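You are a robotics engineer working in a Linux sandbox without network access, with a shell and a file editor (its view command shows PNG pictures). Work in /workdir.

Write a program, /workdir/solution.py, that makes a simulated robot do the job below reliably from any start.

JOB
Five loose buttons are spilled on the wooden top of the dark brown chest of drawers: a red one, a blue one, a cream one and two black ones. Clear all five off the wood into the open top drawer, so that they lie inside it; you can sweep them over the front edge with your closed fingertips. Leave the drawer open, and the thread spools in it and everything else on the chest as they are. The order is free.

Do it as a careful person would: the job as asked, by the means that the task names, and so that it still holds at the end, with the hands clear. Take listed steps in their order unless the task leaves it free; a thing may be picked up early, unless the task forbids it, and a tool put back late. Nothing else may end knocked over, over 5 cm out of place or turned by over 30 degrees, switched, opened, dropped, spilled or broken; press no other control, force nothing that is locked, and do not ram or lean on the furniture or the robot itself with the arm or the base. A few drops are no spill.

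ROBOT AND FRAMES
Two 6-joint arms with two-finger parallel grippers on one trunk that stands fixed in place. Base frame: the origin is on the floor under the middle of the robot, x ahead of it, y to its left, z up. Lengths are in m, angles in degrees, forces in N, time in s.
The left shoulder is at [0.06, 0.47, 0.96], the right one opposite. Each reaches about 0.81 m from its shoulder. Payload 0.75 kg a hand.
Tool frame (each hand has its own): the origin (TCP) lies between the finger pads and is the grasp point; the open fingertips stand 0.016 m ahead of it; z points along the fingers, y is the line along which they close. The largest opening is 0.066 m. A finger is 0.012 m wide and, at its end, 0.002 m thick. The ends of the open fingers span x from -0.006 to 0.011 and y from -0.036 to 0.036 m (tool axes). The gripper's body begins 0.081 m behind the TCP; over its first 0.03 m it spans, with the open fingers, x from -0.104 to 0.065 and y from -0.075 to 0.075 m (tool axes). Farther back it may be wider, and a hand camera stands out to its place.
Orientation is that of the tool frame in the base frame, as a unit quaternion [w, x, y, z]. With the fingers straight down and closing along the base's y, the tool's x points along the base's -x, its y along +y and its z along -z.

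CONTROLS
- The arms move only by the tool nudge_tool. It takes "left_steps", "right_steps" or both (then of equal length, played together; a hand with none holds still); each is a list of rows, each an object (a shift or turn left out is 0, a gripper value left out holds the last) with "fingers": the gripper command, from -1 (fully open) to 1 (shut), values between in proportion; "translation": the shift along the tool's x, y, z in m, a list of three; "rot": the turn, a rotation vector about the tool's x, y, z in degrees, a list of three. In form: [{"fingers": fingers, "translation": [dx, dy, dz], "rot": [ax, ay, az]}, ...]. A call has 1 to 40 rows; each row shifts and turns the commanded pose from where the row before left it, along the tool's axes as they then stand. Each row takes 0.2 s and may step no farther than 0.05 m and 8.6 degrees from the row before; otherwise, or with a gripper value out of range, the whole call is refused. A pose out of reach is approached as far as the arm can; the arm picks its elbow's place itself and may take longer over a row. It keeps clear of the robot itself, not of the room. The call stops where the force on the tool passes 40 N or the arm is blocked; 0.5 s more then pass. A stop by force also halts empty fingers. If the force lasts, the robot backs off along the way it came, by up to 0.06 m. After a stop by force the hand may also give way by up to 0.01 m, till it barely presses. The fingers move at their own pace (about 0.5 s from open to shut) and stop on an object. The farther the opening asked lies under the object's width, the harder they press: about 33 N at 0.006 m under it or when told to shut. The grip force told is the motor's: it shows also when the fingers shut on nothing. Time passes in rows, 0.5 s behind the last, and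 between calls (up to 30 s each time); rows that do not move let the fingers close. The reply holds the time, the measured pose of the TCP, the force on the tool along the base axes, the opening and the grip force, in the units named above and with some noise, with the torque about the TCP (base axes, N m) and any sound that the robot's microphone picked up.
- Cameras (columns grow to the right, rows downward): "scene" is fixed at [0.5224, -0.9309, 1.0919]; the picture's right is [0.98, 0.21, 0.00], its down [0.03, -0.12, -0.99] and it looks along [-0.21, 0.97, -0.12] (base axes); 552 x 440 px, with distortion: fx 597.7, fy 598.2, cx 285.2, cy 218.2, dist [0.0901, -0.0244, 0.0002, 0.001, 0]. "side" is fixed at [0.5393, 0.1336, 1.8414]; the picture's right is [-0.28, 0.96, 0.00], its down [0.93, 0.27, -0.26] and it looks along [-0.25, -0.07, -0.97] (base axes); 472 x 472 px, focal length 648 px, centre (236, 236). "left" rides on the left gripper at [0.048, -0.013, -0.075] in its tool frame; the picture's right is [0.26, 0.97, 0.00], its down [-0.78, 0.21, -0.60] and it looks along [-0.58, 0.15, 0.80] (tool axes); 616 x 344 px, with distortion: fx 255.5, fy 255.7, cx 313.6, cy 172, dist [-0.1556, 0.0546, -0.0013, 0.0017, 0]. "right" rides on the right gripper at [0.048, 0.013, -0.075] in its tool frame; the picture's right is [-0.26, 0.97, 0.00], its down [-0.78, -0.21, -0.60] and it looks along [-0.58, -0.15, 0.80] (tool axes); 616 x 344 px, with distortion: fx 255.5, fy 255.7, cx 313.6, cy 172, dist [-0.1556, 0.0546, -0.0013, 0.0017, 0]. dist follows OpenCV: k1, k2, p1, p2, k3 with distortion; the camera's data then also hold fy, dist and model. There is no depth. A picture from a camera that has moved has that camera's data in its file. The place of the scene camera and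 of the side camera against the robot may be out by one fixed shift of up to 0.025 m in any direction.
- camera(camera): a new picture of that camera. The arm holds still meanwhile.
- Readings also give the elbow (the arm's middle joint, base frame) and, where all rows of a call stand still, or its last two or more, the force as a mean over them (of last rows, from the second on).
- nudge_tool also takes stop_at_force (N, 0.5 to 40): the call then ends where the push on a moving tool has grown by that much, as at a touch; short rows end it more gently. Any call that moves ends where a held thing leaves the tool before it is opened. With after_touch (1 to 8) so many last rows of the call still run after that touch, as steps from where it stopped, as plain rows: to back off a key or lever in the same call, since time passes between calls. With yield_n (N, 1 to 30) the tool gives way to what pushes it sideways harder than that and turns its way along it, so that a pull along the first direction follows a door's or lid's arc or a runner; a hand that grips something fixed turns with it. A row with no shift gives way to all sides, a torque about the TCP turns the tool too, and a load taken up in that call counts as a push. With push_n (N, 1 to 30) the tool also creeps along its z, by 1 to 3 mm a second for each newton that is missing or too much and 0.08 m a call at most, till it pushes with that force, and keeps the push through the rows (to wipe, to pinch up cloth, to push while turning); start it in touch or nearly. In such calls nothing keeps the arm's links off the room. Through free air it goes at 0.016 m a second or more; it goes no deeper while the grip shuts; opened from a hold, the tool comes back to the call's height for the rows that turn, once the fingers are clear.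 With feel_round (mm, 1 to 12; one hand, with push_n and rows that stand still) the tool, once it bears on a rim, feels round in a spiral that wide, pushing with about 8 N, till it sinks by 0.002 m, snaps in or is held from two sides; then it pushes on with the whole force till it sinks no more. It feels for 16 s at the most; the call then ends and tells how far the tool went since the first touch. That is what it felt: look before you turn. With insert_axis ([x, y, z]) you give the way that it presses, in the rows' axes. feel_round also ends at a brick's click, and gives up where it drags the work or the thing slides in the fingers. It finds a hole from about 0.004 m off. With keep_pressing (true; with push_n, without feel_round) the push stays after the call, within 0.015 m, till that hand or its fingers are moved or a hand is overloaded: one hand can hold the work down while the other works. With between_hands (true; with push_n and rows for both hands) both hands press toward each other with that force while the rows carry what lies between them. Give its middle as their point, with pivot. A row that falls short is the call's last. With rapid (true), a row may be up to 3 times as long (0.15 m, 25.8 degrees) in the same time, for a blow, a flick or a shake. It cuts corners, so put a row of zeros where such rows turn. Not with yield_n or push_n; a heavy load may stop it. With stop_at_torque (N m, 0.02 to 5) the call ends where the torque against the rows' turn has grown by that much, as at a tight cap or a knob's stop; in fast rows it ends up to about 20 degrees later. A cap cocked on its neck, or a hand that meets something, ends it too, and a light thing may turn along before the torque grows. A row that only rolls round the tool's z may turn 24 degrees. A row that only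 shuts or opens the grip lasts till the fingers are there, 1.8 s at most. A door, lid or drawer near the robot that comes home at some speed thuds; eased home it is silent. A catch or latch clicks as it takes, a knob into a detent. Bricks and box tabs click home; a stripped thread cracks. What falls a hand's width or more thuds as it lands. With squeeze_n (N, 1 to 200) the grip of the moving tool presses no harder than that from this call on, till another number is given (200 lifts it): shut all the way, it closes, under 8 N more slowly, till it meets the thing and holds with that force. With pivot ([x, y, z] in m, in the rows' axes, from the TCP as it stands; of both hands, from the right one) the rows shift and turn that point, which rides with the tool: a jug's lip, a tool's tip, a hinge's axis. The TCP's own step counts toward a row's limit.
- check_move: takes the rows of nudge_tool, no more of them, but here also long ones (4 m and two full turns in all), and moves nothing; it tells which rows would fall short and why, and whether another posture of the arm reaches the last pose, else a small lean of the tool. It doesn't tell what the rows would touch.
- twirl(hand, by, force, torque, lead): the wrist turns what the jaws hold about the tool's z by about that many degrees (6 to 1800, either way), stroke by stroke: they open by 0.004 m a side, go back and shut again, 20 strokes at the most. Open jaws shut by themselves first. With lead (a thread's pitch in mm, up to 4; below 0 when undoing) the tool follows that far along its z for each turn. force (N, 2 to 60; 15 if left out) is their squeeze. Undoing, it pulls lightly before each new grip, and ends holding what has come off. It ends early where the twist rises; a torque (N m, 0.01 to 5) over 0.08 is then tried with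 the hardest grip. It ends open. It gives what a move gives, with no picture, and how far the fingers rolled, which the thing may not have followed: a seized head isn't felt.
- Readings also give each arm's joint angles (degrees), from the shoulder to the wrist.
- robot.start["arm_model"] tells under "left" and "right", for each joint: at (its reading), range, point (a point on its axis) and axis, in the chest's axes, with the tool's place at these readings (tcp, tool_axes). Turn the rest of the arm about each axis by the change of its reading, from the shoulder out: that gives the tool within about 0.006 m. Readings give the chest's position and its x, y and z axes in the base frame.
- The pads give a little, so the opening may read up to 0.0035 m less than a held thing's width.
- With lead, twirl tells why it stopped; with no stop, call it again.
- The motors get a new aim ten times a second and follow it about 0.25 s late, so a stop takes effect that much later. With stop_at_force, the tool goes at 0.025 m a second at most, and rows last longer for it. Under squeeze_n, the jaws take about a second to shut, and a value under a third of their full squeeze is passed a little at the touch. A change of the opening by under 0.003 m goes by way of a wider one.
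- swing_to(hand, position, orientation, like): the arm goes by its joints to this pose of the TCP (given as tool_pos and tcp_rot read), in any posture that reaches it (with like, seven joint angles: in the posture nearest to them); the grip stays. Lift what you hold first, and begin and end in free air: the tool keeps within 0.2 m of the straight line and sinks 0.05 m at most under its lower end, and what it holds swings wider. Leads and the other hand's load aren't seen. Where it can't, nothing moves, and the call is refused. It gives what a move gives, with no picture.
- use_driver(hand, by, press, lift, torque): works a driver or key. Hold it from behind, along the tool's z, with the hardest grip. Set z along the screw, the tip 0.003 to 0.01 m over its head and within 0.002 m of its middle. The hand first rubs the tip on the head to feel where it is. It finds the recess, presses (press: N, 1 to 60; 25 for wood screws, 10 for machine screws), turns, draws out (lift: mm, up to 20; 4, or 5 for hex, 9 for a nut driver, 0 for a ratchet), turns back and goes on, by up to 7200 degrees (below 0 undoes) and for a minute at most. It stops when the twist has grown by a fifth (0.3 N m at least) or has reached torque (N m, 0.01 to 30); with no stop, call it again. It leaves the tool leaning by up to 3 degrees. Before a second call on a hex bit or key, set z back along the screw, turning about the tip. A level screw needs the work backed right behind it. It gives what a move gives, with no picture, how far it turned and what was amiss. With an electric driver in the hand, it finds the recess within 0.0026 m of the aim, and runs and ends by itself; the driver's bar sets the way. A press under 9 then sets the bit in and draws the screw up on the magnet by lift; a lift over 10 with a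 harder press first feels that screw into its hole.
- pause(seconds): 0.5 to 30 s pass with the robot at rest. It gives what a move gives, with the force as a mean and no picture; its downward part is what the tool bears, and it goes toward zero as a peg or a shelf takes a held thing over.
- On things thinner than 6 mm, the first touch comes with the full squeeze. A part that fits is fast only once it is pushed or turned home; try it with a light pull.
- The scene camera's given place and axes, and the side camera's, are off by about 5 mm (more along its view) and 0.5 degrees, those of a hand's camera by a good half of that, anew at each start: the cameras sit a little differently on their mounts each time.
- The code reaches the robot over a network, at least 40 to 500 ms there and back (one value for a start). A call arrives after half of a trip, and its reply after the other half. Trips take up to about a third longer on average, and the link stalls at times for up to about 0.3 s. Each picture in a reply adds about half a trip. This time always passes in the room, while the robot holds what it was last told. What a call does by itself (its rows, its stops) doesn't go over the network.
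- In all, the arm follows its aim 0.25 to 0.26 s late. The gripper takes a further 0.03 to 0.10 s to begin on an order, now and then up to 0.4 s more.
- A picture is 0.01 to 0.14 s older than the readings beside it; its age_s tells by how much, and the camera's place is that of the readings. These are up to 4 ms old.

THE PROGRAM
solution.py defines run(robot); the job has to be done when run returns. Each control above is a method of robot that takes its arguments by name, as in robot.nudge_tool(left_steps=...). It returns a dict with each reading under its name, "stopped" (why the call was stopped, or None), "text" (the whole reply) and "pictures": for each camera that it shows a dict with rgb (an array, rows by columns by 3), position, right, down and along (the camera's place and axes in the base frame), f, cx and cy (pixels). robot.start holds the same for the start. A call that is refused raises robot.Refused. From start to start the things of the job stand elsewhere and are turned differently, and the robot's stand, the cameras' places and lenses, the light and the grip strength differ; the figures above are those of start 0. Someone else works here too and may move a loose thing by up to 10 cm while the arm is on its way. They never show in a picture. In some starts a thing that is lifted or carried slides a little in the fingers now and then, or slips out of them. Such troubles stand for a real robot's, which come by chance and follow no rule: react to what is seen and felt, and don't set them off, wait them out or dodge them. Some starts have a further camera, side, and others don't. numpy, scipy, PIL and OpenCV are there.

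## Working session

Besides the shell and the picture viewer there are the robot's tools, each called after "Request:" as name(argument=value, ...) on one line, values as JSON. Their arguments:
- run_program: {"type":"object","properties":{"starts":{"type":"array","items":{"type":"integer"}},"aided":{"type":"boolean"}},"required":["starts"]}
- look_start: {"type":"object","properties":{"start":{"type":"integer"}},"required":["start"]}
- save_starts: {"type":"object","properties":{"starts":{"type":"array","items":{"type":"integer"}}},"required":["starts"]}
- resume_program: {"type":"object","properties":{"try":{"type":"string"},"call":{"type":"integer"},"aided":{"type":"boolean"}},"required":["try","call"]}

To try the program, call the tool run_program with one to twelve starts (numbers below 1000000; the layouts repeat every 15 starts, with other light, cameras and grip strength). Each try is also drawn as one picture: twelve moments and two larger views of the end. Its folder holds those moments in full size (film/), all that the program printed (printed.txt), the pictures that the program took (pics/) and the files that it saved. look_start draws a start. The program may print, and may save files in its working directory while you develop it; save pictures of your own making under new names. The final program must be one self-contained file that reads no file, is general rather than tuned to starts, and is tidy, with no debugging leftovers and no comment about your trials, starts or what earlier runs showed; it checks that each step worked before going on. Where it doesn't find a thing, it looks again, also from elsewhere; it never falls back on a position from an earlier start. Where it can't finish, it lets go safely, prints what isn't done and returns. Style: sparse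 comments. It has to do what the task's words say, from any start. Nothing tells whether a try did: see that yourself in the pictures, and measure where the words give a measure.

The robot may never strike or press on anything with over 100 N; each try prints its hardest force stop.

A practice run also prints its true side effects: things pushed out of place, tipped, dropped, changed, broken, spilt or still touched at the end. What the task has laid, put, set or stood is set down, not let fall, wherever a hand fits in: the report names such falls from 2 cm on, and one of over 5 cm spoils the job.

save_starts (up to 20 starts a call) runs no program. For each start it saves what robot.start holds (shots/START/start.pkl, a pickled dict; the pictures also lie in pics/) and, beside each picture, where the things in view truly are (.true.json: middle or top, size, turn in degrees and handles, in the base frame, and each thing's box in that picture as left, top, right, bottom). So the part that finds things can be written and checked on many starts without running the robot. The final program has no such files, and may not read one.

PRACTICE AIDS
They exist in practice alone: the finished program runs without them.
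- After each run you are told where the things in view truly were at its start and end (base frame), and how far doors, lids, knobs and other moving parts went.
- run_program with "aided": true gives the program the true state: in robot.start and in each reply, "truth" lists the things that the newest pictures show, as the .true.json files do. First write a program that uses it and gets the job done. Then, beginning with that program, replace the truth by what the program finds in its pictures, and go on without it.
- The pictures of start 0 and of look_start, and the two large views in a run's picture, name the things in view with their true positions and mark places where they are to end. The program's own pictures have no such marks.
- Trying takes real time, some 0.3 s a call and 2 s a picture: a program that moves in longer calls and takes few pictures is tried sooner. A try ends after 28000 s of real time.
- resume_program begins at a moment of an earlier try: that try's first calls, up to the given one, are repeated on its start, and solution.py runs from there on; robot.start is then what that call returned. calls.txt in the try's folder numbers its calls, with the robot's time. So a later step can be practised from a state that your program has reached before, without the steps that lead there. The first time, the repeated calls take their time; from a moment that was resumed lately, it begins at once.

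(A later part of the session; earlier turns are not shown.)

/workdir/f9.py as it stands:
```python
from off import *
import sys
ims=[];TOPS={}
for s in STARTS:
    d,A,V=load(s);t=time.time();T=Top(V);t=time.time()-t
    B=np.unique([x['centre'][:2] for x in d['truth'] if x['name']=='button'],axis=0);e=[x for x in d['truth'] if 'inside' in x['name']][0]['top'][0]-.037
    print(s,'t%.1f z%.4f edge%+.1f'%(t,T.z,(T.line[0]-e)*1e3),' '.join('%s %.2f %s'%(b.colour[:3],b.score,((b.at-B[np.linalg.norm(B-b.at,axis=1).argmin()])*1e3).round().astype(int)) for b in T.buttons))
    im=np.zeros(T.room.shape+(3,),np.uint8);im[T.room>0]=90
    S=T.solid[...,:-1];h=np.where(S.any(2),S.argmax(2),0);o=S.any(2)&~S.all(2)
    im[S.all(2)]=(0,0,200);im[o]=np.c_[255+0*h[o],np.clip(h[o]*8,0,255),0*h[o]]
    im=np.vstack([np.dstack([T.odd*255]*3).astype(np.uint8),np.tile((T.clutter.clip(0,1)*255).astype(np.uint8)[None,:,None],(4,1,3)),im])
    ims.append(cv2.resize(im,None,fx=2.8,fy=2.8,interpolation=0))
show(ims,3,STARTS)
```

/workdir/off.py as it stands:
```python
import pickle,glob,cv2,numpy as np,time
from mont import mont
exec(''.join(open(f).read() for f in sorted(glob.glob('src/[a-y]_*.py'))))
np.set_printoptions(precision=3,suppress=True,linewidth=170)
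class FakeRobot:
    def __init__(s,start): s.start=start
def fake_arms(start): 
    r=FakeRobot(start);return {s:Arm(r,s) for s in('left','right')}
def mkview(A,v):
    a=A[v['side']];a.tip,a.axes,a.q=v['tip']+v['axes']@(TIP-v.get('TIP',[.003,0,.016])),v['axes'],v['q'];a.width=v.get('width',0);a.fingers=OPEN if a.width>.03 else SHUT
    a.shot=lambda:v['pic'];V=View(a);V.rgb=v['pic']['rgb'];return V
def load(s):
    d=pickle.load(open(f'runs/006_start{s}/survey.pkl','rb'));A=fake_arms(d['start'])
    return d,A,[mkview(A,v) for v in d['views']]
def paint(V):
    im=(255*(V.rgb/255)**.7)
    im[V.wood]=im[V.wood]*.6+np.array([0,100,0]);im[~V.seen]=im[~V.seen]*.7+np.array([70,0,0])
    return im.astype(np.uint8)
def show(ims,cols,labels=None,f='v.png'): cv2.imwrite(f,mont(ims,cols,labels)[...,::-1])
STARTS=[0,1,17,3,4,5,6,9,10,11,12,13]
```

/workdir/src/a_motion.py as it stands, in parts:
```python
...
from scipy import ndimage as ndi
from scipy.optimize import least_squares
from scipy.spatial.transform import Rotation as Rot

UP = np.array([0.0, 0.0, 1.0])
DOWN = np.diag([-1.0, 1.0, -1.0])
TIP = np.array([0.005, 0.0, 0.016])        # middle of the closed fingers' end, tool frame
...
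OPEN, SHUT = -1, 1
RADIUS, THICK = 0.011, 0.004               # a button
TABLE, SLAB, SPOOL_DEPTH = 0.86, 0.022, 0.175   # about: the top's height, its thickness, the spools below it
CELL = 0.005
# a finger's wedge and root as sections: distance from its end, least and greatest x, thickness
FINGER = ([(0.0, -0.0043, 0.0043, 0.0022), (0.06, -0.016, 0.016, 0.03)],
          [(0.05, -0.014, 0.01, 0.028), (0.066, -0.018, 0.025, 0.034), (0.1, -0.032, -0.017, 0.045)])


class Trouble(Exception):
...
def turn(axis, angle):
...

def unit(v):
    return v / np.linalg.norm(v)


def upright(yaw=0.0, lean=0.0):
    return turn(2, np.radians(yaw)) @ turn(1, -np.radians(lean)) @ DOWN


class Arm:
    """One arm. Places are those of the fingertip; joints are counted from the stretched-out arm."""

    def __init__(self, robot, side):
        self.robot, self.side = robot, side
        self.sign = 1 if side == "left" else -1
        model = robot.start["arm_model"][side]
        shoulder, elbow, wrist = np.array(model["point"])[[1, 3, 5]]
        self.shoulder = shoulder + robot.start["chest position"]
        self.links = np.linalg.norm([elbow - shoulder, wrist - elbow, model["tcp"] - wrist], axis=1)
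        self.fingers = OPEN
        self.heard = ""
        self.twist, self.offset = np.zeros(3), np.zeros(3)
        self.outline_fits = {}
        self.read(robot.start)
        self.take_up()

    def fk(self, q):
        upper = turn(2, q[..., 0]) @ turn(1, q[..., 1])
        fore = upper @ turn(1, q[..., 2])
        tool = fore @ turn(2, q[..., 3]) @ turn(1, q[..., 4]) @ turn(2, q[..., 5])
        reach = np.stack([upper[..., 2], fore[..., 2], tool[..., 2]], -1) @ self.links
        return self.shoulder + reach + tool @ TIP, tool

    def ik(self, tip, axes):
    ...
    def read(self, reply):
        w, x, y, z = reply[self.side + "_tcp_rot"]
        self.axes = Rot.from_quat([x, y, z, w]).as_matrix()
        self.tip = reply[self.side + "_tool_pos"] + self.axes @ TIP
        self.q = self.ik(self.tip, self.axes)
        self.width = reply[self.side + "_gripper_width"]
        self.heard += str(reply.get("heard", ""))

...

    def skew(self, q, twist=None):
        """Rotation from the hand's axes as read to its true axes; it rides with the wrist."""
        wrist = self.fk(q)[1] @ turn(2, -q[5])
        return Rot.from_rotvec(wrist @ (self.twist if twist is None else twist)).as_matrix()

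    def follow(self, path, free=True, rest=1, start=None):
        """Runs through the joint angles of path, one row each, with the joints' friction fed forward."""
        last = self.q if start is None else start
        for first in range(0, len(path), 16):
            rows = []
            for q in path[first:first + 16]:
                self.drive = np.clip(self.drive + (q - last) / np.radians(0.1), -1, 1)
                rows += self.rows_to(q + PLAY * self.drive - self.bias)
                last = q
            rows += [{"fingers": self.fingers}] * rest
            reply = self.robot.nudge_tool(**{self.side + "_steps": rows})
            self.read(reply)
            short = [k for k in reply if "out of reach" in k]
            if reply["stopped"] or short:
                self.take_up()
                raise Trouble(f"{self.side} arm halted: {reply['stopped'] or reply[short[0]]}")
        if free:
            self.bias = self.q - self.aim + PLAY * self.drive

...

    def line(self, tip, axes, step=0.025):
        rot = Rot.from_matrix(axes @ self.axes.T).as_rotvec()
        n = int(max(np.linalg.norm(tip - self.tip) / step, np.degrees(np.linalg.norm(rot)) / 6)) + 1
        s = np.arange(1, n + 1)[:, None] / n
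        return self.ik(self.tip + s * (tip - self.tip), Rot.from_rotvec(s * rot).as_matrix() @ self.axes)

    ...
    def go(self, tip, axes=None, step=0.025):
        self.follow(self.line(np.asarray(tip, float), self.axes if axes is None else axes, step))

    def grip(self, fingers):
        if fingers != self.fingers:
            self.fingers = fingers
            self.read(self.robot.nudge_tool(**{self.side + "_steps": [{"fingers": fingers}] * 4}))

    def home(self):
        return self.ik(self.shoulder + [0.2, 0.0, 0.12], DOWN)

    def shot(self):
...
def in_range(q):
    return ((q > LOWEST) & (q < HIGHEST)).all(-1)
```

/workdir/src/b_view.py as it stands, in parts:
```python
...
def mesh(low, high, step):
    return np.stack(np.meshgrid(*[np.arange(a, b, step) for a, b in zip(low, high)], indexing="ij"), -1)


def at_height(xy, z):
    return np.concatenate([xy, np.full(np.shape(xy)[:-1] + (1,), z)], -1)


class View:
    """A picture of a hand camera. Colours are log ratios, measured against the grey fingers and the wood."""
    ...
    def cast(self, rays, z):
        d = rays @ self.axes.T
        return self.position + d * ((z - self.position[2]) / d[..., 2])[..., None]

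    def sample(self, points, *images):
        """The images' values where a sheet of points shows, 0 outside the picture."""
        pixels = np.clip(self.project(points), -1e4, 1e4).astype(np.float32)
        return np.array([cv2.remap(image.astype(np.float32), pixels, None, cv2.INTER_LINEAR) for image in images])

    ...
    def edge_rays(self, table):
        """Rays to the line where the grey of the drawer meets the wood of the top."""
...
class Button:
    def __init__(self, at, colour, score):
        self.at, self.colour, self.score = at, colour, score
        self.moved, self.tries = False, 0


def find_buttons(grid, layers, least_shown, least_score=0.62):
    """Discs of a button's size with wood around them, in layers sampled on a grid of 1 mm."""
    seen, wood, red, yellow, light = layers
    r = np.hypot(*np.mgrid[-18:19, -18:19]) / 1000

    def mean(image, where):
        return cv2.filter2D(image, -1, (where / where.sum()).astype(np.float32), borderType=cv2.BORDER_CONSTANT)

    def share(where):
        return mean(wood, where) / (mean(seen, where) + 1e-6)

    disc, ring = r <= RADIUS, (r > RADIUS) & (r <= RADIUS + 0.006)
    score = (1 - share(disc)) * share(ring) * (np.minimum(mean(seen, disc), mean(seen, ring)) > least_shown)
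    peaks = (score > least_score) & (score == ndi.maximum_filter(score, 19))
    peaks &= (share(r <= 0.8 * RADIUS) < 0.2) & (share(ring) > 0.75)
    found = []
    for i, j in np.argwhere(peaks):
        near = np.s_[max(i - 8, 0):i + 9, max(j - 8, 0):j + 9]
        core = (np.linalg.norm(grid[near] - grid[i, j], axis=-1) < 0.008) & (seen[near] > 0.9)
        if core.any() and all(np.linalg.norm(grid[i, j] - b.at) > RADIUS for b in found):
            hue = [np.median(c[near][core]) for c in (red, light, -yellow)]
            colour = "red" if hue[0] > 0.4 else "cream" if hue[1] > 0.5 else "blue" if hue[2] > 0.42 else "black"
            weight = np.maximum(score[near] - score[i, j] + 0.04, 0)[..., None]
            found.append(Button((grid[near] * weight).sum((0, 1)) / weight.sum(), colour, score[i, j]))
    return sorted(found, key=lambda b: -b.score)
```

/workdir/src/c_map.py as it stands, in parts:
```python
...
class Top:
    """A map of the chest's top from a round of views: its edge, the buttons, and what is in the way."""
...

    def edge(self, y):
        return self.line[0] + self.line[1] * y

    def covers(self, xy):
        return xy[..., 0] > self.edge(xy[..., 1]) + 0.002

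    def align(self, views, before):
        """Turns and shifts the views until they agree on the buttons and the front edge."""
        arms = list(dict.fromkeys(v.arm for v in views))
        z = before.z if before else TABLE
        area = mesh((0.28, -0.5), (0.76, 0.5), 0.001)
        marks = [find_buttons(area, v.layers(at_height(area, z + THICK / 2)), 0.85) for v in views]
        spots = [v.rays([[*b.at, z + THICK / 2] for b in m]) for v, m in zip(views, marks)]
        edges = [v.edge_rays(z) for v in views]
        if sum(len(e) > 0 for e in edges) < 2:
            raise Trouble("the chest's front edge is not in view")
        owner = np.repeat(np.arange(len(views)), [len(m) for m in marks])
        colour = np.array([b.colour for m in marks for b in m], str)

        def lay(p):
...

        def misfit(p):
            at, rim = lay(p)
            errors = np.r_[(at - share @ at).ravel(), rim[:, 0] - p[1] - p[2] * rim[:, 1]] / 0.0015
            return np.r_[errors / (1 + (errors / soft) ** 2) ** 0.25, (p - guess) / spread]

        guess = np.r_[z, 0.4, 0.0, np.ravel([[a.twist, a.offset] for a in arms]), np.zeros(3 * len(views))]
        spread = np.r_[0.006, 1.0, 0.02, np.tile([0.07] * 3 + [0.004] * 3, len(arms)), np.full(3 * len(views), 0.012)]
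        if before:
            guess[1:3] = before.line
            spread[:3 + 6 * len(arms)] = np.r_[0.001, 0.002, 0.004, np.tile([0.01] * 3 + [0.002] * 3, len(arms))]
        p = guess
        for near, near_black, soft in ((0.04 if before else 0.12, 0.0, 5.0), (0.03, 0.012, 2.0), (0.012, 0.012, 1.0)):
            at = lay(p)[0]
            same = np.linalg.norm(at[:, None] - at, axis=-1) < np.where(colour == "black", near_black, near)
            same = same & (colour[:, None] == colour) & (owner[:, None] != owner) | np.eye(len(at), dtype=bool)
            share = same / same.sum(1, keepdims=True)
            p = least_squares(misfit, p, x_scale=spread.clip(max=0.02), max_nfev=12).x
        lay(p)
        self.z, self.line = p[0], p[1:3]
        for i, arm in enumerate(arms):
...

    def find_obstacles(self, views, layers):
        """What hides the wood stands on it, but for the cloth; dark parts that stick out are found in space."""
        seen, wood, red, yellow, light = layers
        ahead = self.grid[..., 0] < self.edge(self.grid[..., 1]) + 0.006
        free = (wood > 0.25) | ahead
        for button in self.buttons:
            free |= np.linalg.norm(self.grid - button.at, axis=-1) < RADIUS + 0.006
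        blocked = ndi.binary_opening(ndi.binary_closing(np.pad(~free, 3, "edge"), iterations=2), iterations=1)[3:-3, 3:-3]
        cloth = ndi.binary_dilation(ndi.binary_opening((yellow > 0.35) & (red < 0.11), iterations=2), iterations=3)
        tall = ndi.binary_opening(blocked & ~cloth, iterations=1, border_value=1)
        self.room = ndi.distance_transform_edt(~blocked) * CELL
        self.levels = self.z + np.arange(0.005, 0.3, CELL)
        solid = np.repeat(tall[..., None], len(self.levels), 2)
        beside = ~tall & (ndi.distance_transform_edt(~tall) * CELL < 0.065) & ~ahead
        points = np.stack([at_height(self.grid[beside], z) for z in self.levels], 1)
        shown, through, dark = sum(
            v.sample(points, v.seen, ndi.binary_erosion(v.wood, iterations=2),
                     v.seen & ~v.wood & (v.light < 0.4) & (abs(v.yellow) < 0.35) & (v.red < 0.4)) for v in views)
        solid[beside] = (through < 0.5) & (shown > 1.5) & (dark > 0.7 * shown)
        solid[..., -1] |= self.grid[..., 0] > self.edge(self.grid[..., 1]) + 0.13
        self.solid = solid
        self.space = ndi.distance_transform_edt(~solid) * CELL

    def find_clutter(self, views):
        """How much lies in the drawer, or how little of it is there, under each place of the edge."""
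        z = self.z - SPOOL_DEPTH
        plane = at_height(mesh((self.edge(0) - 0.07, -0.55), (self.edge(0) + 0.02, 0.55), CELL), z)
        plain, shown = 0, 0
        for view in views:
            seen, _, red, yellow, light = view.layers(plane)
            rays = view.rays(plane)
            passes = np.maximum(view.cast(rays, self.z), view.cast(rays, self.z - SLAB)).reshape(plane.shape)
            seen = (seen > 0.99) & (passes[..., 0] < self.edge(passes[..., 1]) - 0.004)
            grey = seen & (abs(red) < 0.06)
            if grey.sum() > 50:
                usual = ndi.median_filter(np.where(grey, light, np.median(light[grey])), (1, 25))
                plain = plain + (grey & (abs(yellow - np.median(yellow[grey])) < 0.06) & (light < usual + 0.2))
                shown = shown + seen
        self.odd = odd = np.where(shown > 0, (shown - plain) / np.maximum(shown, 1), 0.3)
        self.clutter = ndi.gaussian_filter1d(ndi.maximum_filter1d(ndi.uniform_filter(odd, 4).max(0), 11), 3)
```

View /workdir/v.png

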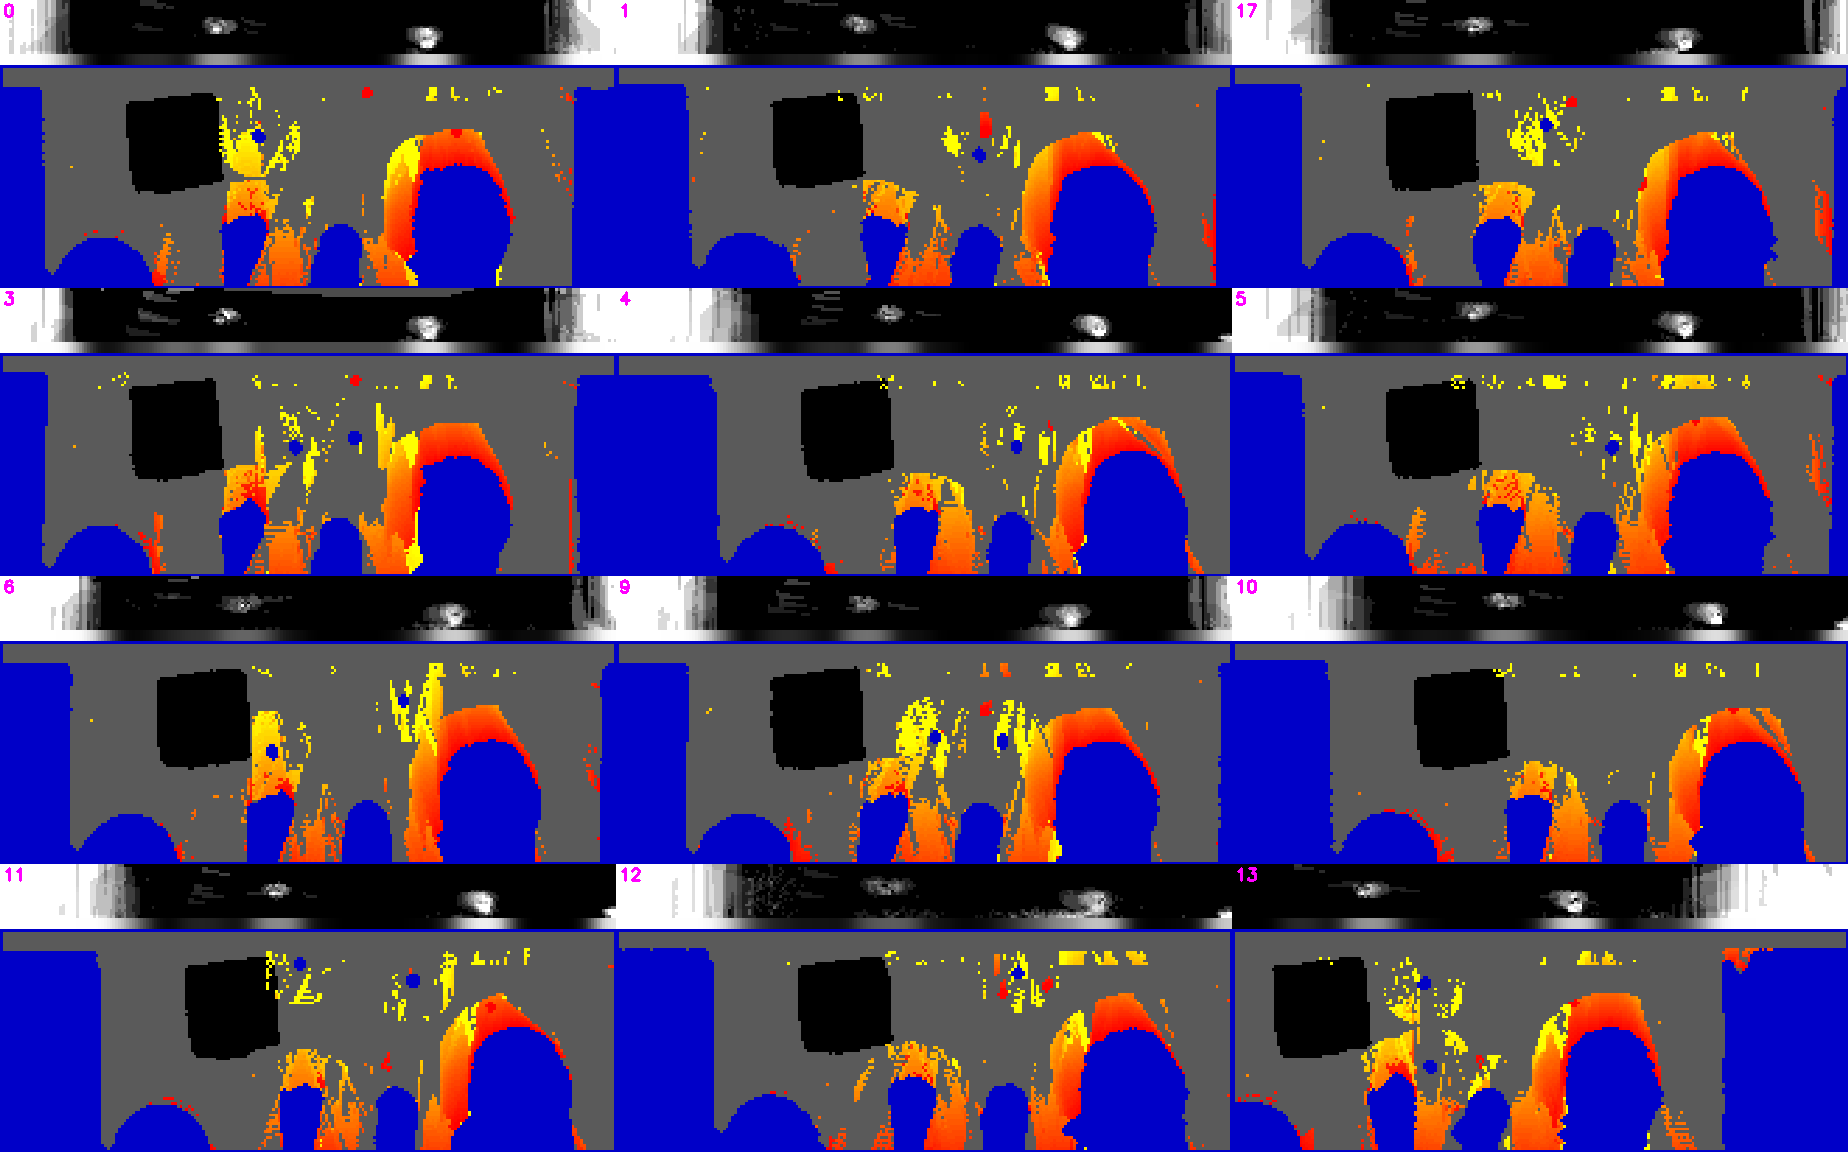

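```bash
cd /workdir && python3 - <<'E'
s=open('src/b_view.py').read()
a=s.index('def find_buttons')
s=s[:a]+'''def find_buttons(grid, layers, least_shown, least_framed):
    """Discs of a button's size with wood around them, in layers sampled on a grid of 1 mm."""
    seen, wood, red, yellow, light = layers
    r = np.hypot(*np.mgrid[-20:21, -20:21]) / 1000 - RADIUS

    def mean(image, inner, outer):
        band = ((r > inner) & (r <= outer)).astype(np.float32)
        return cv2.filter2D(image, -1, band / band.sum(), borderType=cv2.BORDER_CONSTANT)

    def wooden(inner, outer):
        return mean(wood, inner, outer) / (mean(seen, inner, outer) + 1e-6)

    shown = np.minimum(mean(seen, -1, 0), mean(seen, 0.003, 0.009))
    score = (1 - wooden(-1, 0)) * wooden(0, 0.007) * (shown > least_shown)
    peaks = (score > 0.45) & (score == ndi.maximum_filter(score, 19))
    peaks &= (wooden(-1, -0.003) < 0.2) & (wooden(0.003, 0.009) > least_framed)
    found = []
    for i, j in np.argwhere(peaks):
        near = np.s_[max(i - 9, 0):i + 10, max(j - 9, 0):j + 10]
        core = (np.linalg.norm(grid[near] - grid[i, j], axis=-1) < 0.009) & (seen[near] > 0.9)
        if not core.any() or any(np.linalg.norm(grid[i, j] - b.at) < RADIUS for b in found):
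            continue
        reddish, yellowish, bright = [np.median(c[near][core]) for c in (red, yellow, light)]
        if yellowish < 0.3 or reddish > 0.4:
            colour = "red" if reddish > 0.4 else "cream" if bright > 0.5 else "blue" if yellowish < -0.42 else "black"
            weight = np.maximum(score[near] - score[i, j] + 0.04, 0)[..., None]
            found.append(Button((grid[near] * weight).sum((0, 1)) / weight.sum(), colour, score[i, j]))
    return sorted(found, key=lambda b: -b.score)
'''
s=s.replace('''        self.moved, self.tries = False, 0
''','''        self.surveyed = True
''')
open('src/b_view.py','w').write(s)

s=open('src/c_map.py').read()
a=s.index('    def __init__');b=s.index('    def edge(self')
s=s[:a]+'''    def __init__(self, views):
        self.z, self.line = TABLE, None
        fine, layers = self.update(views)
        self.grid = fine[::5, ::5]
        self.find_obstacles(views, layers[:, ::5, ::5])
        self.find_clutter(views)

    def update(self, views):
        self.align(views)
        fine = mesh((self.edge(0) - 0.04, -0.55), (self.edge(0) + 0.37, 0.55), 0.001)
        plane = at_height(fine, self.z + THICK / 2)
        layers = sum(v.layers(plane) * (0.3 / np.linalg.norm(plane - v.position, axis=-1)) ** 4 for v in views)
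        layers = (layers / np.maximum(layers[0], 1e-3)).astype(np.float32)
        self.buttons = find_buttons(fine, layers * self.covers(fine), 0.45, 0.62)
        return fine, layers

'''+s[b:]
s=s.replace('def align(self, views, before):','def align(self, views):')
s=s.replace('        z = before.z if before else TABLE\n','        z, known = self.z, self.line is not None\n')
s=s.replace('''        if before:
            guess[1:3] = before.line''','''        if known:
            guess[1:3] = self.line''').replace('0.04 if before else','0.04 if known else')
s=s.replace('z + THICK / 2)), 0.85) for v in views]','z + THICK / 2)), 0.85, 0.8) for v in views]')
a=s.index('    def find_obstacles');b=s.index('    def find_clutter')
s=s[:a]+'''    def find_obstacles(self, views, layers):
        """What hides the wood stands on it, but for the cloth; dark parts that stick out are found in space."""
        _, wood, red, yellow, _ = layers
        self.depth = self.grid[..., 0] - self.edge(self.grid[..., 1])
        free = (wood > 0.25) | (self.depth < 0.006)
        for button in self.buttons:
            free |= np.linalg.norm(self.grid - button.at, axis=-1) < RADIUS + 0.006
        blocked = ndi.grey_opening(ndi.grey_closing(~free, 3), 3)
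        cloth = ndi.grey_dilation(ndi.grey_opening((yellow > 0.35) & (red < 0.11), 5), 5)
        tall = ndi.grey_opening(blocked & ~cloth, 6)
        levels = self.z + np.arange(0.005, 0.32, CELL)
        solid = np.repeat(tall[..., None], len(levels), 2)
        beside = ~tall & (ndi.distance_transform_edt(~tall) * CELL < 0.065) & (self.depth > 0.03)
        points = np.stack([at_height(self.grid[beside], z) for z in levels], 1)
        shown, through, dark = sum(
            v.sample(points, v.seen, ndi.binary_erosion(v.wood, iterations=2),
                     v.seen & ~v.wood & (v.light < 0.3) & (abs(v.yellow) < 0.35) & (v.red < 0.4)) for v in views)
        solid[beside] = (through < 0.5) & (shown > 2.5) & (dark > 0.7 * shown)
        solid = ndi.grey_opening(solid, 2)
        self.solid = solid.copy()
        self.room = ndi.distance_transform_edt(~(tall | cloth & blocked)) * CELL
        self.headroom = ndi.distance_transform_edt(~solid[..., :16].any(2)) * CELL
        solid[..., -1] |= self.depth > 0.13
        self.space = ndi.distance_transform_edt(~solid) * CELL

'''+s[b:]
s+='''
    def clearance(self, points):
        index = (points - [*self.grid[0, 0], self.z + 0.005]) / CELL
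        return ndi.map_coordinates(self.space, np.moveaxis(index, -1, 0), order=1, mode="nearest")

    def route(self, button):
        """The cheapest way for a button to a place by the edge with a clear fall below it."""
        room = self.room
        for other in self.buttons:
            if other is not button:
                room = np.minimum(room, np.linalg.norm(self.grid - other.at, axis=-1) - RADIUS)
        tight = np.clip((RADIUS + 0.016 - room) / 0.016, 0, None) ** 2
        toll = 1 + 20 * tight + 3 * np.clip(1 - self.headroom / 0.09, 0, 1) + 20 * (self.depth < BRINK - CELL)
        index = np.arange(toll.size).reshape(toll.shape)
        here, there, length = [], [], []
        for i, j in ((1, 0), (0, 1), (1, 1), (1, -1), (2, 1), (2, -1), (1, 2), (1, -2)):
            here.append(index[2:-2, 2:-2].ravel())
            there.append(here[-1] + i * toll.shape[1] + j)
            length.append((toll.flat[here[-1]] + toll.flat[there[-1]]) / 2 * np.hypot(i, j) * CELL)
        graph = coo_matrix((np.concatenate(length), (np.concatenate(here), np.concatenate(there))), (toll.size,) * 2)
        first = np.linalg.norm(self.grid[2:-2, 2:-2] - button.at, axis=-1).argmin()
        cost, previous = dijkstra(graph, False, here[0][first], return_predecessors=True)
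        row, column = abs(self.depth - BRINK).argmin(0), np.arange(toll.shape[1])
        ends = index[row, column]
        cells = [ends[np.argmin(cost[ends] + 0.6 * self.clutter + 0.3 * (tight[row, column] + tight[row + 5, column]))]]
        while previous[cells[-1]] >= 0:
            cells.append(previous[cells[-1]])
        way = self.grid.reshape(-1, 2)[cells[::-1]]
        return resample(np.vstack([button.at, ndi.uniform_filter1d(way, 3, 0)[1:-1], way[-1]]), 0.01)


def resample(way, step):
    run = np.r_[0, np.cumsum(np.linalg.norm(np.diff(way, axis=0), axis=1))]
    marks = np.linspace(0, run[-1], int(run[-1] / step) + 2)
    return np.stack([np.interp(marks, run, c) for c in way.T], -1)
'''
open('src/c_map.py','w').write(s)

s=open('src/a_motion.py').read()
s=s.replace('''from scipy.optimize import least_squares
''','''from scipy.optimize import least_squares
from scipy.sparse import coo_matrix
from scipy.sparse.csgraph import dijkstra
''')
s=s.replace('CELL = 0.005\n','''CELL = 0.005
BRINK = 0.022                              # a button is drawn to this far from the edge, then pushed over
BEHIND = 0.023                             # where the fingertips come down for that push
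LOOK = 0.04                                # how far they stand off to see a button
COLOURS = ["red", "blue", "cream", "black", "black"]
''')
a=s.index('    def skew(self');b=s.index('    def follow(')
s=s[:a]+'''    def skew(self, q, twist=None):
        """Rotation from the hand's axes as read to its true axes; it rides with the wrist."""
        vectors = self.fk(q)[1] @ turn(2, -q[..., 5]) @ (self.twist if twist is None else twist)
        return Rot.from_rotvec(vectors.reshape(-1, 3)).as_matrix().reshape(vectors.shape + (3,))

    def solve(self, tip, axes):
        """The joint angles that truly give this pose."""
        tip = np.asarray(tip) - self.offset
        return self.ik(tip, np.swapaxes(self.skew(self.ik(tip, axes)), -1, -2) @ axes)

    def pose(self):
        return self.tip + self.offset, self.skew(self.q) @ self.axes

'''+s[b:]
a=s.index('    def line(self');b=s.index('    def grip(')
s=s[:a]+'''    def go(self, *goals, step=0.025):
        """Takes the fingertip along straight lines to the poses that these joint angles give."""
        path = [self.q]
        for goal in goals:
            last, (a, b) = path[-1], self.fk(np.array([path[-1], goal]))[0]
            n = int(max(np.linalg.norm(b - a) / step, np.degrees(abs(goal - last).max()) / 6.5)) + 1
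            s = np.arange(1, n + 1)[:, None] / n
            path += list(self.ik(a + s * (b - a), self.fk(last + s * (goal - last))[1]))
        self.follow(path[1:])

'''+s[b:]
s=s.replace('''    def home(self):
        return self.ik(self.shoulder + [0.2, 0.0, 0.12], DOWN)
''','''    def park(self):
        home = self.shoulder + [0.2, 0.0, 0.12]
        if np.linalg.norm(self.tip - home) > 0.03:
            self.go(self.ik(home, DOWN))
''')
s=s.replace('''def unit(v):
    return v / np.linalg.norm(v)


def upright(yaw=0.0, lean=0.0):
    return turn(2, np.radians(yaw)) @ turn(1, -np.radians(lean)) @ DOWN
''','''def slanted(yaw, lean, toward):
    """Axes of a hand that points down, turned by yaw, with its wrist leaning toward a bearing (degrees)."""
    yaw, lean, toward = np.radians([yaw, lean, toward])
    return turn(2, toward) @ turn(1, lean) @ turn(2, yaw - toward) @ DOWN
''')
open('src/a_motion.py','w').write(s)
E
cat > src/d_job.py <<'E'


# ---------------------------------------------------------------- the job

def hand_points():
    """Points on the hand's outline, from the fingertip in tool axes."""
    boxes = [(h, -0.0043 - 0.2 * h, 0.0043 + 0.2 * h, 0.0022 + 0.46 * h) for h in (0.012, 0.025, 0.04, 0.055)]
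    boxes += [(0.07, -0.033, 0.026, 0.034), (0.09, -0.034, 0.022, 0.075), (0.115, -0.034, 0.022, 0.075),
              (0.085, 0.02, 0.064, 0.025), (0.115, 0.02, 0.064, 0.025),
              (0.1, -0.118, -0.04, 0.026), (0.152, -0.118, -0.04, 0.026)]
    boxes += [(h, -0.04, 0.035, 0.038) for h in (0.15, 0.2, 0.24)]
    return np.array([[x, y, -h] for h, back, front, half in boxes
                     for x in np.linspace(back, front, 3) for y in np.linspace(-half, half, 3)])


HAND = hand_points()
SLANTS = np.array([(yaw, lean, toward) for yaw in range(-180, 180, 30) for lean in (6, 12, 18, 24, 30, 35, 40)
                   for toward in range(90, 271, 20)], float)


class Job:
    def __init__(self, robot):
        self.arms = [Arm(robot, side) for side in ("left", "right")]
        self.top, self.busy = None, None
        self.left, self.rounds = list(COLOURS), 0

    def use(self, arm):
        for other in self.arms:
            if other is not arm:
                other.park()
        self.busy = arm

    def survey(self):
        """Looks over the top from before its edge, with open fingers; each round from other places."""
        views, shift = [], (0.0, 0.04, -0.02)[self.rounds % 3]
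        self.rounds += 1
        edge = self.top.edge(0) if self.top else None
        for arm in sorted(self.arms, key=lambda a: a is not self.busy):
            self.use(arm)
            arm.grip(OPEN)

            def look(x, y, height, yaw):
                yaw *= arm.sign
                arm.go(arm.ik(np.array([x, arm.sign * (y + shift), TABLE + height]), slanted(yaw, 5, 180 + yaw)))
                views.append(View(arm))

            for y, height, yaw in ((0.38, 0.24, 0), (0.23, 0.24, 0), (0.1, 0.22, -15)):
                look(0.3, y, height, yaw)
            if edge is None:
                rim = np.vstack([v.cast(v.edge_rays(TABLE), TABLE - SLAB) for v in views])
                edge = np.median(rim[:, 0]) if len(rim) else None
            low = ((0.1, -40), (0.1, 0), (0.1, 50), (0.27, 0), (0.52, -55)) if self.top is None else ((0.12, -10), (0.3, 0))
            for y, yaw in low:
                look((edge or 0.35) - 0.04, y, 0.13, yaw)
        if self.top is None:
            self.top = Top(views)
        else:
            self.top.update(views)

    def gate(self, way):
        """Where the hand turns and travels: before the edge, clear of all that stands on the top."""
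        return np.array([self.top.edge(way[-1, 1]) - 0.03, way[-1, 1], self.top.z + 0.07])

    def choose_hand(self, way, pushing):
        """The arm and the slant of the hand that keep best clear of things along the way."""
        top, best = self.top, (np.inf, None, None)
        slants = SLANTS[(abs(SLANTS[:, 0]) == 90) & (SLANTS[:, 1] < 31)] if pushing else SLANTS
        axes = np.array([slanted(*s) for s in slants])[:, None]
        marks = at_height(np.vstack([way[:3], way[3::3], way[-1]]), top.z + THICK)
        tips = np.concatenate([marks - lift * axes[..., 2] for lift in (0, LOOK)], 1)
        points = tips[:, :, None] + HAND @ np.swapaxes(axes, -1, -2)
        gap = np.minimum(top.clearance(points), np.where(HAND[:, 2] < -0.06, points[..., 2] - top.z, 1))
        crowding = np.clip(1 - gap / np.minimum(0.02 - 0.3 * HAND[:, 2], 0.045), 0, None) ** 3
        for arm in self.arms:
            q = arm.solve(np.concatenate([tips, np.broadcast_to(self.gate(way), tips[:, :1].shape)], 1), axes)
            cost = (15 * crowding.max((1, 2)) + crowding.sum(2).max(1) + 0.5 * (slants[:, 1] / 30) ** 2
                    + np.clip((45 - np.degrees(q[..., 2].min(1))) / 25, 0, None) ** 2
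                    + 0.3 * ((slants[:, 0] + 90 * arm.sign) / 90) ** 2 + 0.3 * (arm is not self.busy))
            cost[~in_range(q).all(1) | (gap.min((1, 2)) < 0.003)] = np.inf
            if cost.min() < best[0]:
                best = cost.min(), arm, axes[cost.argmin(), 0]
                self.info = arm.side, slants[cost.argmin()], round(cost.min(), 2), round(gap[cost.argmin()].min() * 1e3)
        if best[1] is None:
            raise Trouble("no clear way for the hand to a button")
        return best[1:]

    def sight(self, arm, near):
        """Where the hand's camera shows a button close to this place, or None."""
        grid = mesh(near - 0.05, near + 0.05, 0.001)
        layers = View(arm).layers(at_height(grid, self.top.z + THICK * 0.75)) * self.top.covers(grid)
        found = [b.at for b in find_buttons(grid, layers, 0.2, 0.55) if np.linalg.norm(b.at - near) < 0.018]
        return min(found, key=lambda at: np.linalg.norm(at - near), default=None)

    def touch_down(self, arm, at, z, axes):
        """Lowers the fingertips until they lag behind; returns the point that they are then told to reach."""
        z += abs(axes[2, :2]) @ [0.0043, 0.0022]
        for _ in range(3):
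            arm.go(arm.solve([*at, z + 0.011], axes), step=0.012)
            if np.linalg.norm(arm.pose()[0][:2] - at) < 0.002:
                break
        aim = arm.pose()[0]
        last = arm.q
        while arm.pose()[0][2] - aim[2] < 0.005:
            if aim[2] < z - 0.02:
                raise Trouble("the fingertips found nothing to rest on")
            aim = np.array([*at, aim[2] - 0.003])
            arm.follow([q := arm.solve(aim, axes)], free=False, start=last)
            last = q
        error = z - arm.pose()[0][2]
        arm.offset[2] += error
        return aim + error * UP

    def rise(self, arm, axes, over=None):
        tip = arm.pose()[0]
        goal = tip if over is None else np.array([*over, self.top.z + THICK])
        arm.go(arm.solve(tip + 0.012 * UP, axes), arm.solve(goal - LOOK * axes[:, 2], axes), step=0.012)

    def land(self, arm, button, axes, pushing):
        """Sets the fingertips on the button, or behind it; returns their aim, or None if it has gone."""
        top = self.top
        beside = np.array([BEHIND, 0.0]) if pushing else -0.002 * axes[:2, 0]
        for _ in range(3):
            at = self.sight(arm, button.at)
            if at is None:
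                return None
            if button.surveyed and np.linalg.norm(button.at - at) < 0.012:
                share = 0.7 * (button.at - at)
                arm.offset[:2] += share
                at = at + share
            button.at, button.surveyed = at, False
            aim = self.touch_down(arm, at + beside, top.z + (0 if pushing else THICK), axes)
            at = self.sight(arm, at)
            if at is not None:
                button.at = at
                if np.linalg.norm(at + beside - arm.pose()[0][:2]) < 0.006:
                    return aim
            self.rise(arm, axes, button.at)
        return None

    def slide(self, arm, aim, way, axes):
        arm.follow(arm.solve(at_height(way, aim[2]), axes), free=False, start=arm.solve(aim, axes))
        return np.array([*way[-1], aim[2]])

    def stroke(self, button):
        """Draws a button to the brink, or pushes it over from there. Returns whether it went as planned."""
        top = self.top
        way = top.route(button)
        pushing = button.at[0] - way[-1, 0] < 0.015 and abs(button.at[1] - way[-1, 1]) < 0.015
        if pushing:
            way = resample(np.array([button.at + [BEHIND, 0], [top.edge(button.at[1]), button.at[1]]]), 0.01)
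        arm, axes = self.choose_hand(way, pushing)
        self.use(arm)
        arm.grip(SHUT)
        over = [button.at] if pushing else np.vstack([way[:0:-3], way[0]])
        arm.go(arm.solve(self.gate(way), axes), *arm.solve(at_height(np.array(over), top.z + THICK) - LOOK * axes[:, 2], axes))
        aim = self.land(arm, button, axes, pushing)
        if aim is None:
            done = False
        elif pushing:
            done = self.push_over(arm, button, aim, axes)
        else:
            done = self.draw(arm, button, aim, way, axes)
        self.back_out(arm, way, axes)
        return done

    def draw(self, arm, button, aim, way, axes):
        way = way + (aim[:2] - way[0]) * np.linspace(1, 0, len(way))[:, None]
        for leg in np.array_split(way[1:], (len(way) + 4) // 6):
            hold = button.at - arm.pose()[0][:2]
            aim = self.slide(arm, aim, leg, axes)
            at = self.sight(arm, arm.pose()[0][:2] + hold)
            if at is None:
                self.rise(arm, axes)
                return False
            button.at = at
            if np.linalg.norm(at - arm.pose()[0][:2]) > 0.01:
                break
        self.rise(arm, axes)
        return True

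    def push_over(self, arm, button, aim, axes):
        y = button.at[1]
        end = min(self.top.edge(y) + 0.003, button.at[0])
        arm.heard = ""
        self.slide(arm, aim, resample(np.array([aim[:2], [aim[0] - 0.004, y], [end, y]]), 0.005)[1:], axes)
        self.rise(arm, axes)
        at = self.sight(arm, np.array([self.top.edge(y) + 0.005, y]))
        if at is not None:
            button.at = at
            return True
        self.top.buttons.remove(button)
        if "thud" in arm.heard and self.left:
            self.left.remove(button.colour if button.colour in self.left else self.left[-1])
        return "thud" in arm.heard

    def back_out(self, arm, way, axes):
        tip = arm.pose()[0]
        rest = at_height(way, self.top.z + THICK) - LOOK * axes[:, 2]
        rest = rest[np.linalg.norm(rest - tip, axis=1).argmin() + 3::3]
        arm.go(*arm.solve(np.vstack([rest, self.gate(way)]), axes))

    def withdraw(self):
        """From wherever the hand is: back along its fingers, then out before the edge."""
        arm = self.busy
        tip, axes = arm.pose()
        if self.top and tip[2] < self.top.z + 0.03:
            self.rise(arm, axes)
            tip = arm.pose()[0]
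        if self.top and tip[0] > self.top.edge(tip[1]) - 0.02:
            arm.go(arm.solve(self.gate(tip[None]), axes), step=0.012)

    def work(self):
        for arm in self.arms:
            arm.park()
        stale, empty_rounds = True, 0
        for _ in range(40):
            try:
                if stale or not self.top.buttons:
                    self.survey()
                    empty_rounds = 0 if self.top.buttons else empty_rounds + 1
                    if empty_rounds > (2 if self.left else 0):
                        return
                stale = bool(self.top.buttons) and not self.stroke(min(self.top.buttons, key=lambda b: b.at[0]))
            except Trouble as trouble:
                print(trouble)
                self.withdraw()
                stale = True


def run(robot):
    job = Job(robot)
    try:
        job.work()
        job.use(None)
    except (Trouble, robot.Refused) as trouble:
        print("Stopped:", trouble)
    lying = [b.colour for b in job.top.buttons] if job.top else []
    if lying:
        print("Not done: still on the wood:", ", ".join(lying))
    elif job.left:
        print("Not done: not found, or not heard to fall into the drawer:", ", ".join(job.left))
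    else:
        print("All five buttons are swept into the drawer.")
E
cat > src/z_dev.py <<'E'


# ---- dev logging (not part of the final file)
import pickle, time as _time, traceback
_run = run
def run(robot):
    np.set_printoptions(precision=1, suppress=True)
    out = open('log.txt', 'w', buffering=1); PICS = []; state = {}
    def say(*a): print(*a, file=out)
    def mm(x): return None if x is None else np.asarray(x) * 1e3
    _shot = Arm.shot
    def shot(a):
        r = a.robot.camera(camera=a.side); p = r['pictures'][a.side]
        state['truth'] = [t['centre'] for t in r.get('truth', []) if t['name'] == 'button']
        PICS.append(dict(side=a.side, pic=p, tip=a.tip, axes=a.axes, q=a.q, width=a.width, TIP=TIP, twist=a.twist.copy(), offset=a.offset.copy()))
        return p
    Arm.shot = shot
    def wrap(cls, name, after):
        f = getattr(cls, name)
        def g(self, *a, **k):
            try: r = f(self, *a, **k)
            except Trouble as e: say('  TROUBLE in', name, e); raise
            after(self, r, *a); return r
        setattr(cls, name, g)
    wrap(Job, 'survey', lambda s, r: say('SURVEY pic', len(PICS), 'z', mm(s.top.z), 'edge', mm(s.top.line), [(b.colour, str(mm(b.at)), round(float(b.score), 2)) for b in s.top.buttons], [(str(np.degrees(a.twist)), str(mm(a.offset))) for a in s.arms]))
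    wrap(Job, 'choose_hand', lambda s, r, way, p: say('PUSH' if p else 'DRAW', mm(way[0]), '->', mm(way[-1]), s.info))
    wrap(Job, 'sight', lambda s, r, a, near: say('  sight pic', len(PICS) - 1, 'exp', mm(near), 'got', mm(r), 'tip', mm(a.pose()[0]), *([('truth', str(mm(min(state['truth'], key=lambda t: np.linalg.norm(np.array(t[:2]) - near)))))] if state['truth'] else [])))
    wrap(Job, 'touch_down', lambda s, r, a, at, z, ax: say('  down', mm(at), 'aim', mm(r), 'tip', mm(a.pose()[0]), 'offset', mm(a.offset)))
    wrap(Job, 'stroke', lambda s, r, b: say('  ->', r, b.colour, s.busy.heard, s.left))
    try: _run(robot)
    finally:
        st = {k: v for k, v in robot.start.items() if k != 'pictures'}
        pickle.dump(dict(views=PICS, start=st), open('pics.pkl', 'wb'))
E
cat > build.sh <<'E'
#!/bin/sh
cd /workdir
if [ "$1" = final ]; then cat src/[a-y]_*.py > solution.py; else cat src/[a-z]_*.py > solution.py; fi
python3 -m py_compile solution.py
E
chmod +x build.sh; ./build.sh; python3 f9.py
```

```text
0 t4.2 z0.8610 edge-1.9 cre 0.91 [-1  3] bla 0.88 [-1  1] bla 0.84 [-2  1] red 0.83 [-2  1] blu 0.77 [-1  3]
1 t4.2 z0.8610 edge-3.2 cre 0.89 [-3 -3] bla 0.89 [-2 -5] bla 0.87 [-3 -4] red 0.82 [-4 -3] blu 0.76 [-2 -5]
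17 t4.4 z0.8575 edge-2.7 bla 0.89 [-1 -7] cre 0.87 [-3 -4] bla 0.86 [ 1 -7] red 0.78 [-2 -5] blu 0.77 [-2 -6]
3 t4.0 z0.8618 edge-4.0 bla 0.88 [-3  0] bla 0.83 [-2  1] cre 0.80 [-3  3] blu 0.72 [-2  1] red 0.66 [-4  1]
4 t4.2 z0.8624 edge-2.7 bla 0.87 [-2  1] cre 0.85 [-1  1] blu 0.85 [-3  0] bla 0.82 [-3 -1] red 0.72 [-3  1]
5 t4.1 z0.8582 edge-1.4 cre 0.89 [-1 -3] bla 0.83 [-1 -3] red 0.81 [-2 -2] bla 0.80 [-1 -2] blu 0.75 [-1 -3]
6 t4.1 z0.8607 edge-4.8 cre 0.89 [-4  5] bla 0.87 [-4  3] bla 0.85 [-5  3] blu 0.71 [-4  4] red 0.70 [-2  5]
9 t4.0 z0.8617 edge-5.1 bla 0.92 [-2 -4] bla 0.87 [-2 -4] cre 0.81 [-1 -5] blu 0.75 [-3 -5] red 0.70 [-1 -4]
10 t4.1 z0.8580 edge-1.8 cre 0.88 [-1 -2] bla 0.83 [1 0] blu 0.81 [ 1 -1] bla 0.81 [ 0 -1] red 0.81 [ 0 -1]
11 t4.1 z0.8592 edge-1.7 cre 0.83 [-2  3] bla 0.83 [-3  2] blu 0.78 [-2  1] bla 0.77 [-3  2] red 0.73 [-1  4]
12 t4.2 z0.8557 edge-1.9 bla 0.88 [-1  0] bla 0.87 [-1 -1] cre 0.85 [-2 -1] blu 0.82 [-1 -1] red 0.78 [-1 -1]
13 t4.0 z0.8597 edge-1.0 cre 0.84 [1 3] bla 0.80 [0 3] bla 0.79 [0 2] blu 0.79 [1 3] red 0.71 [1 3]
```

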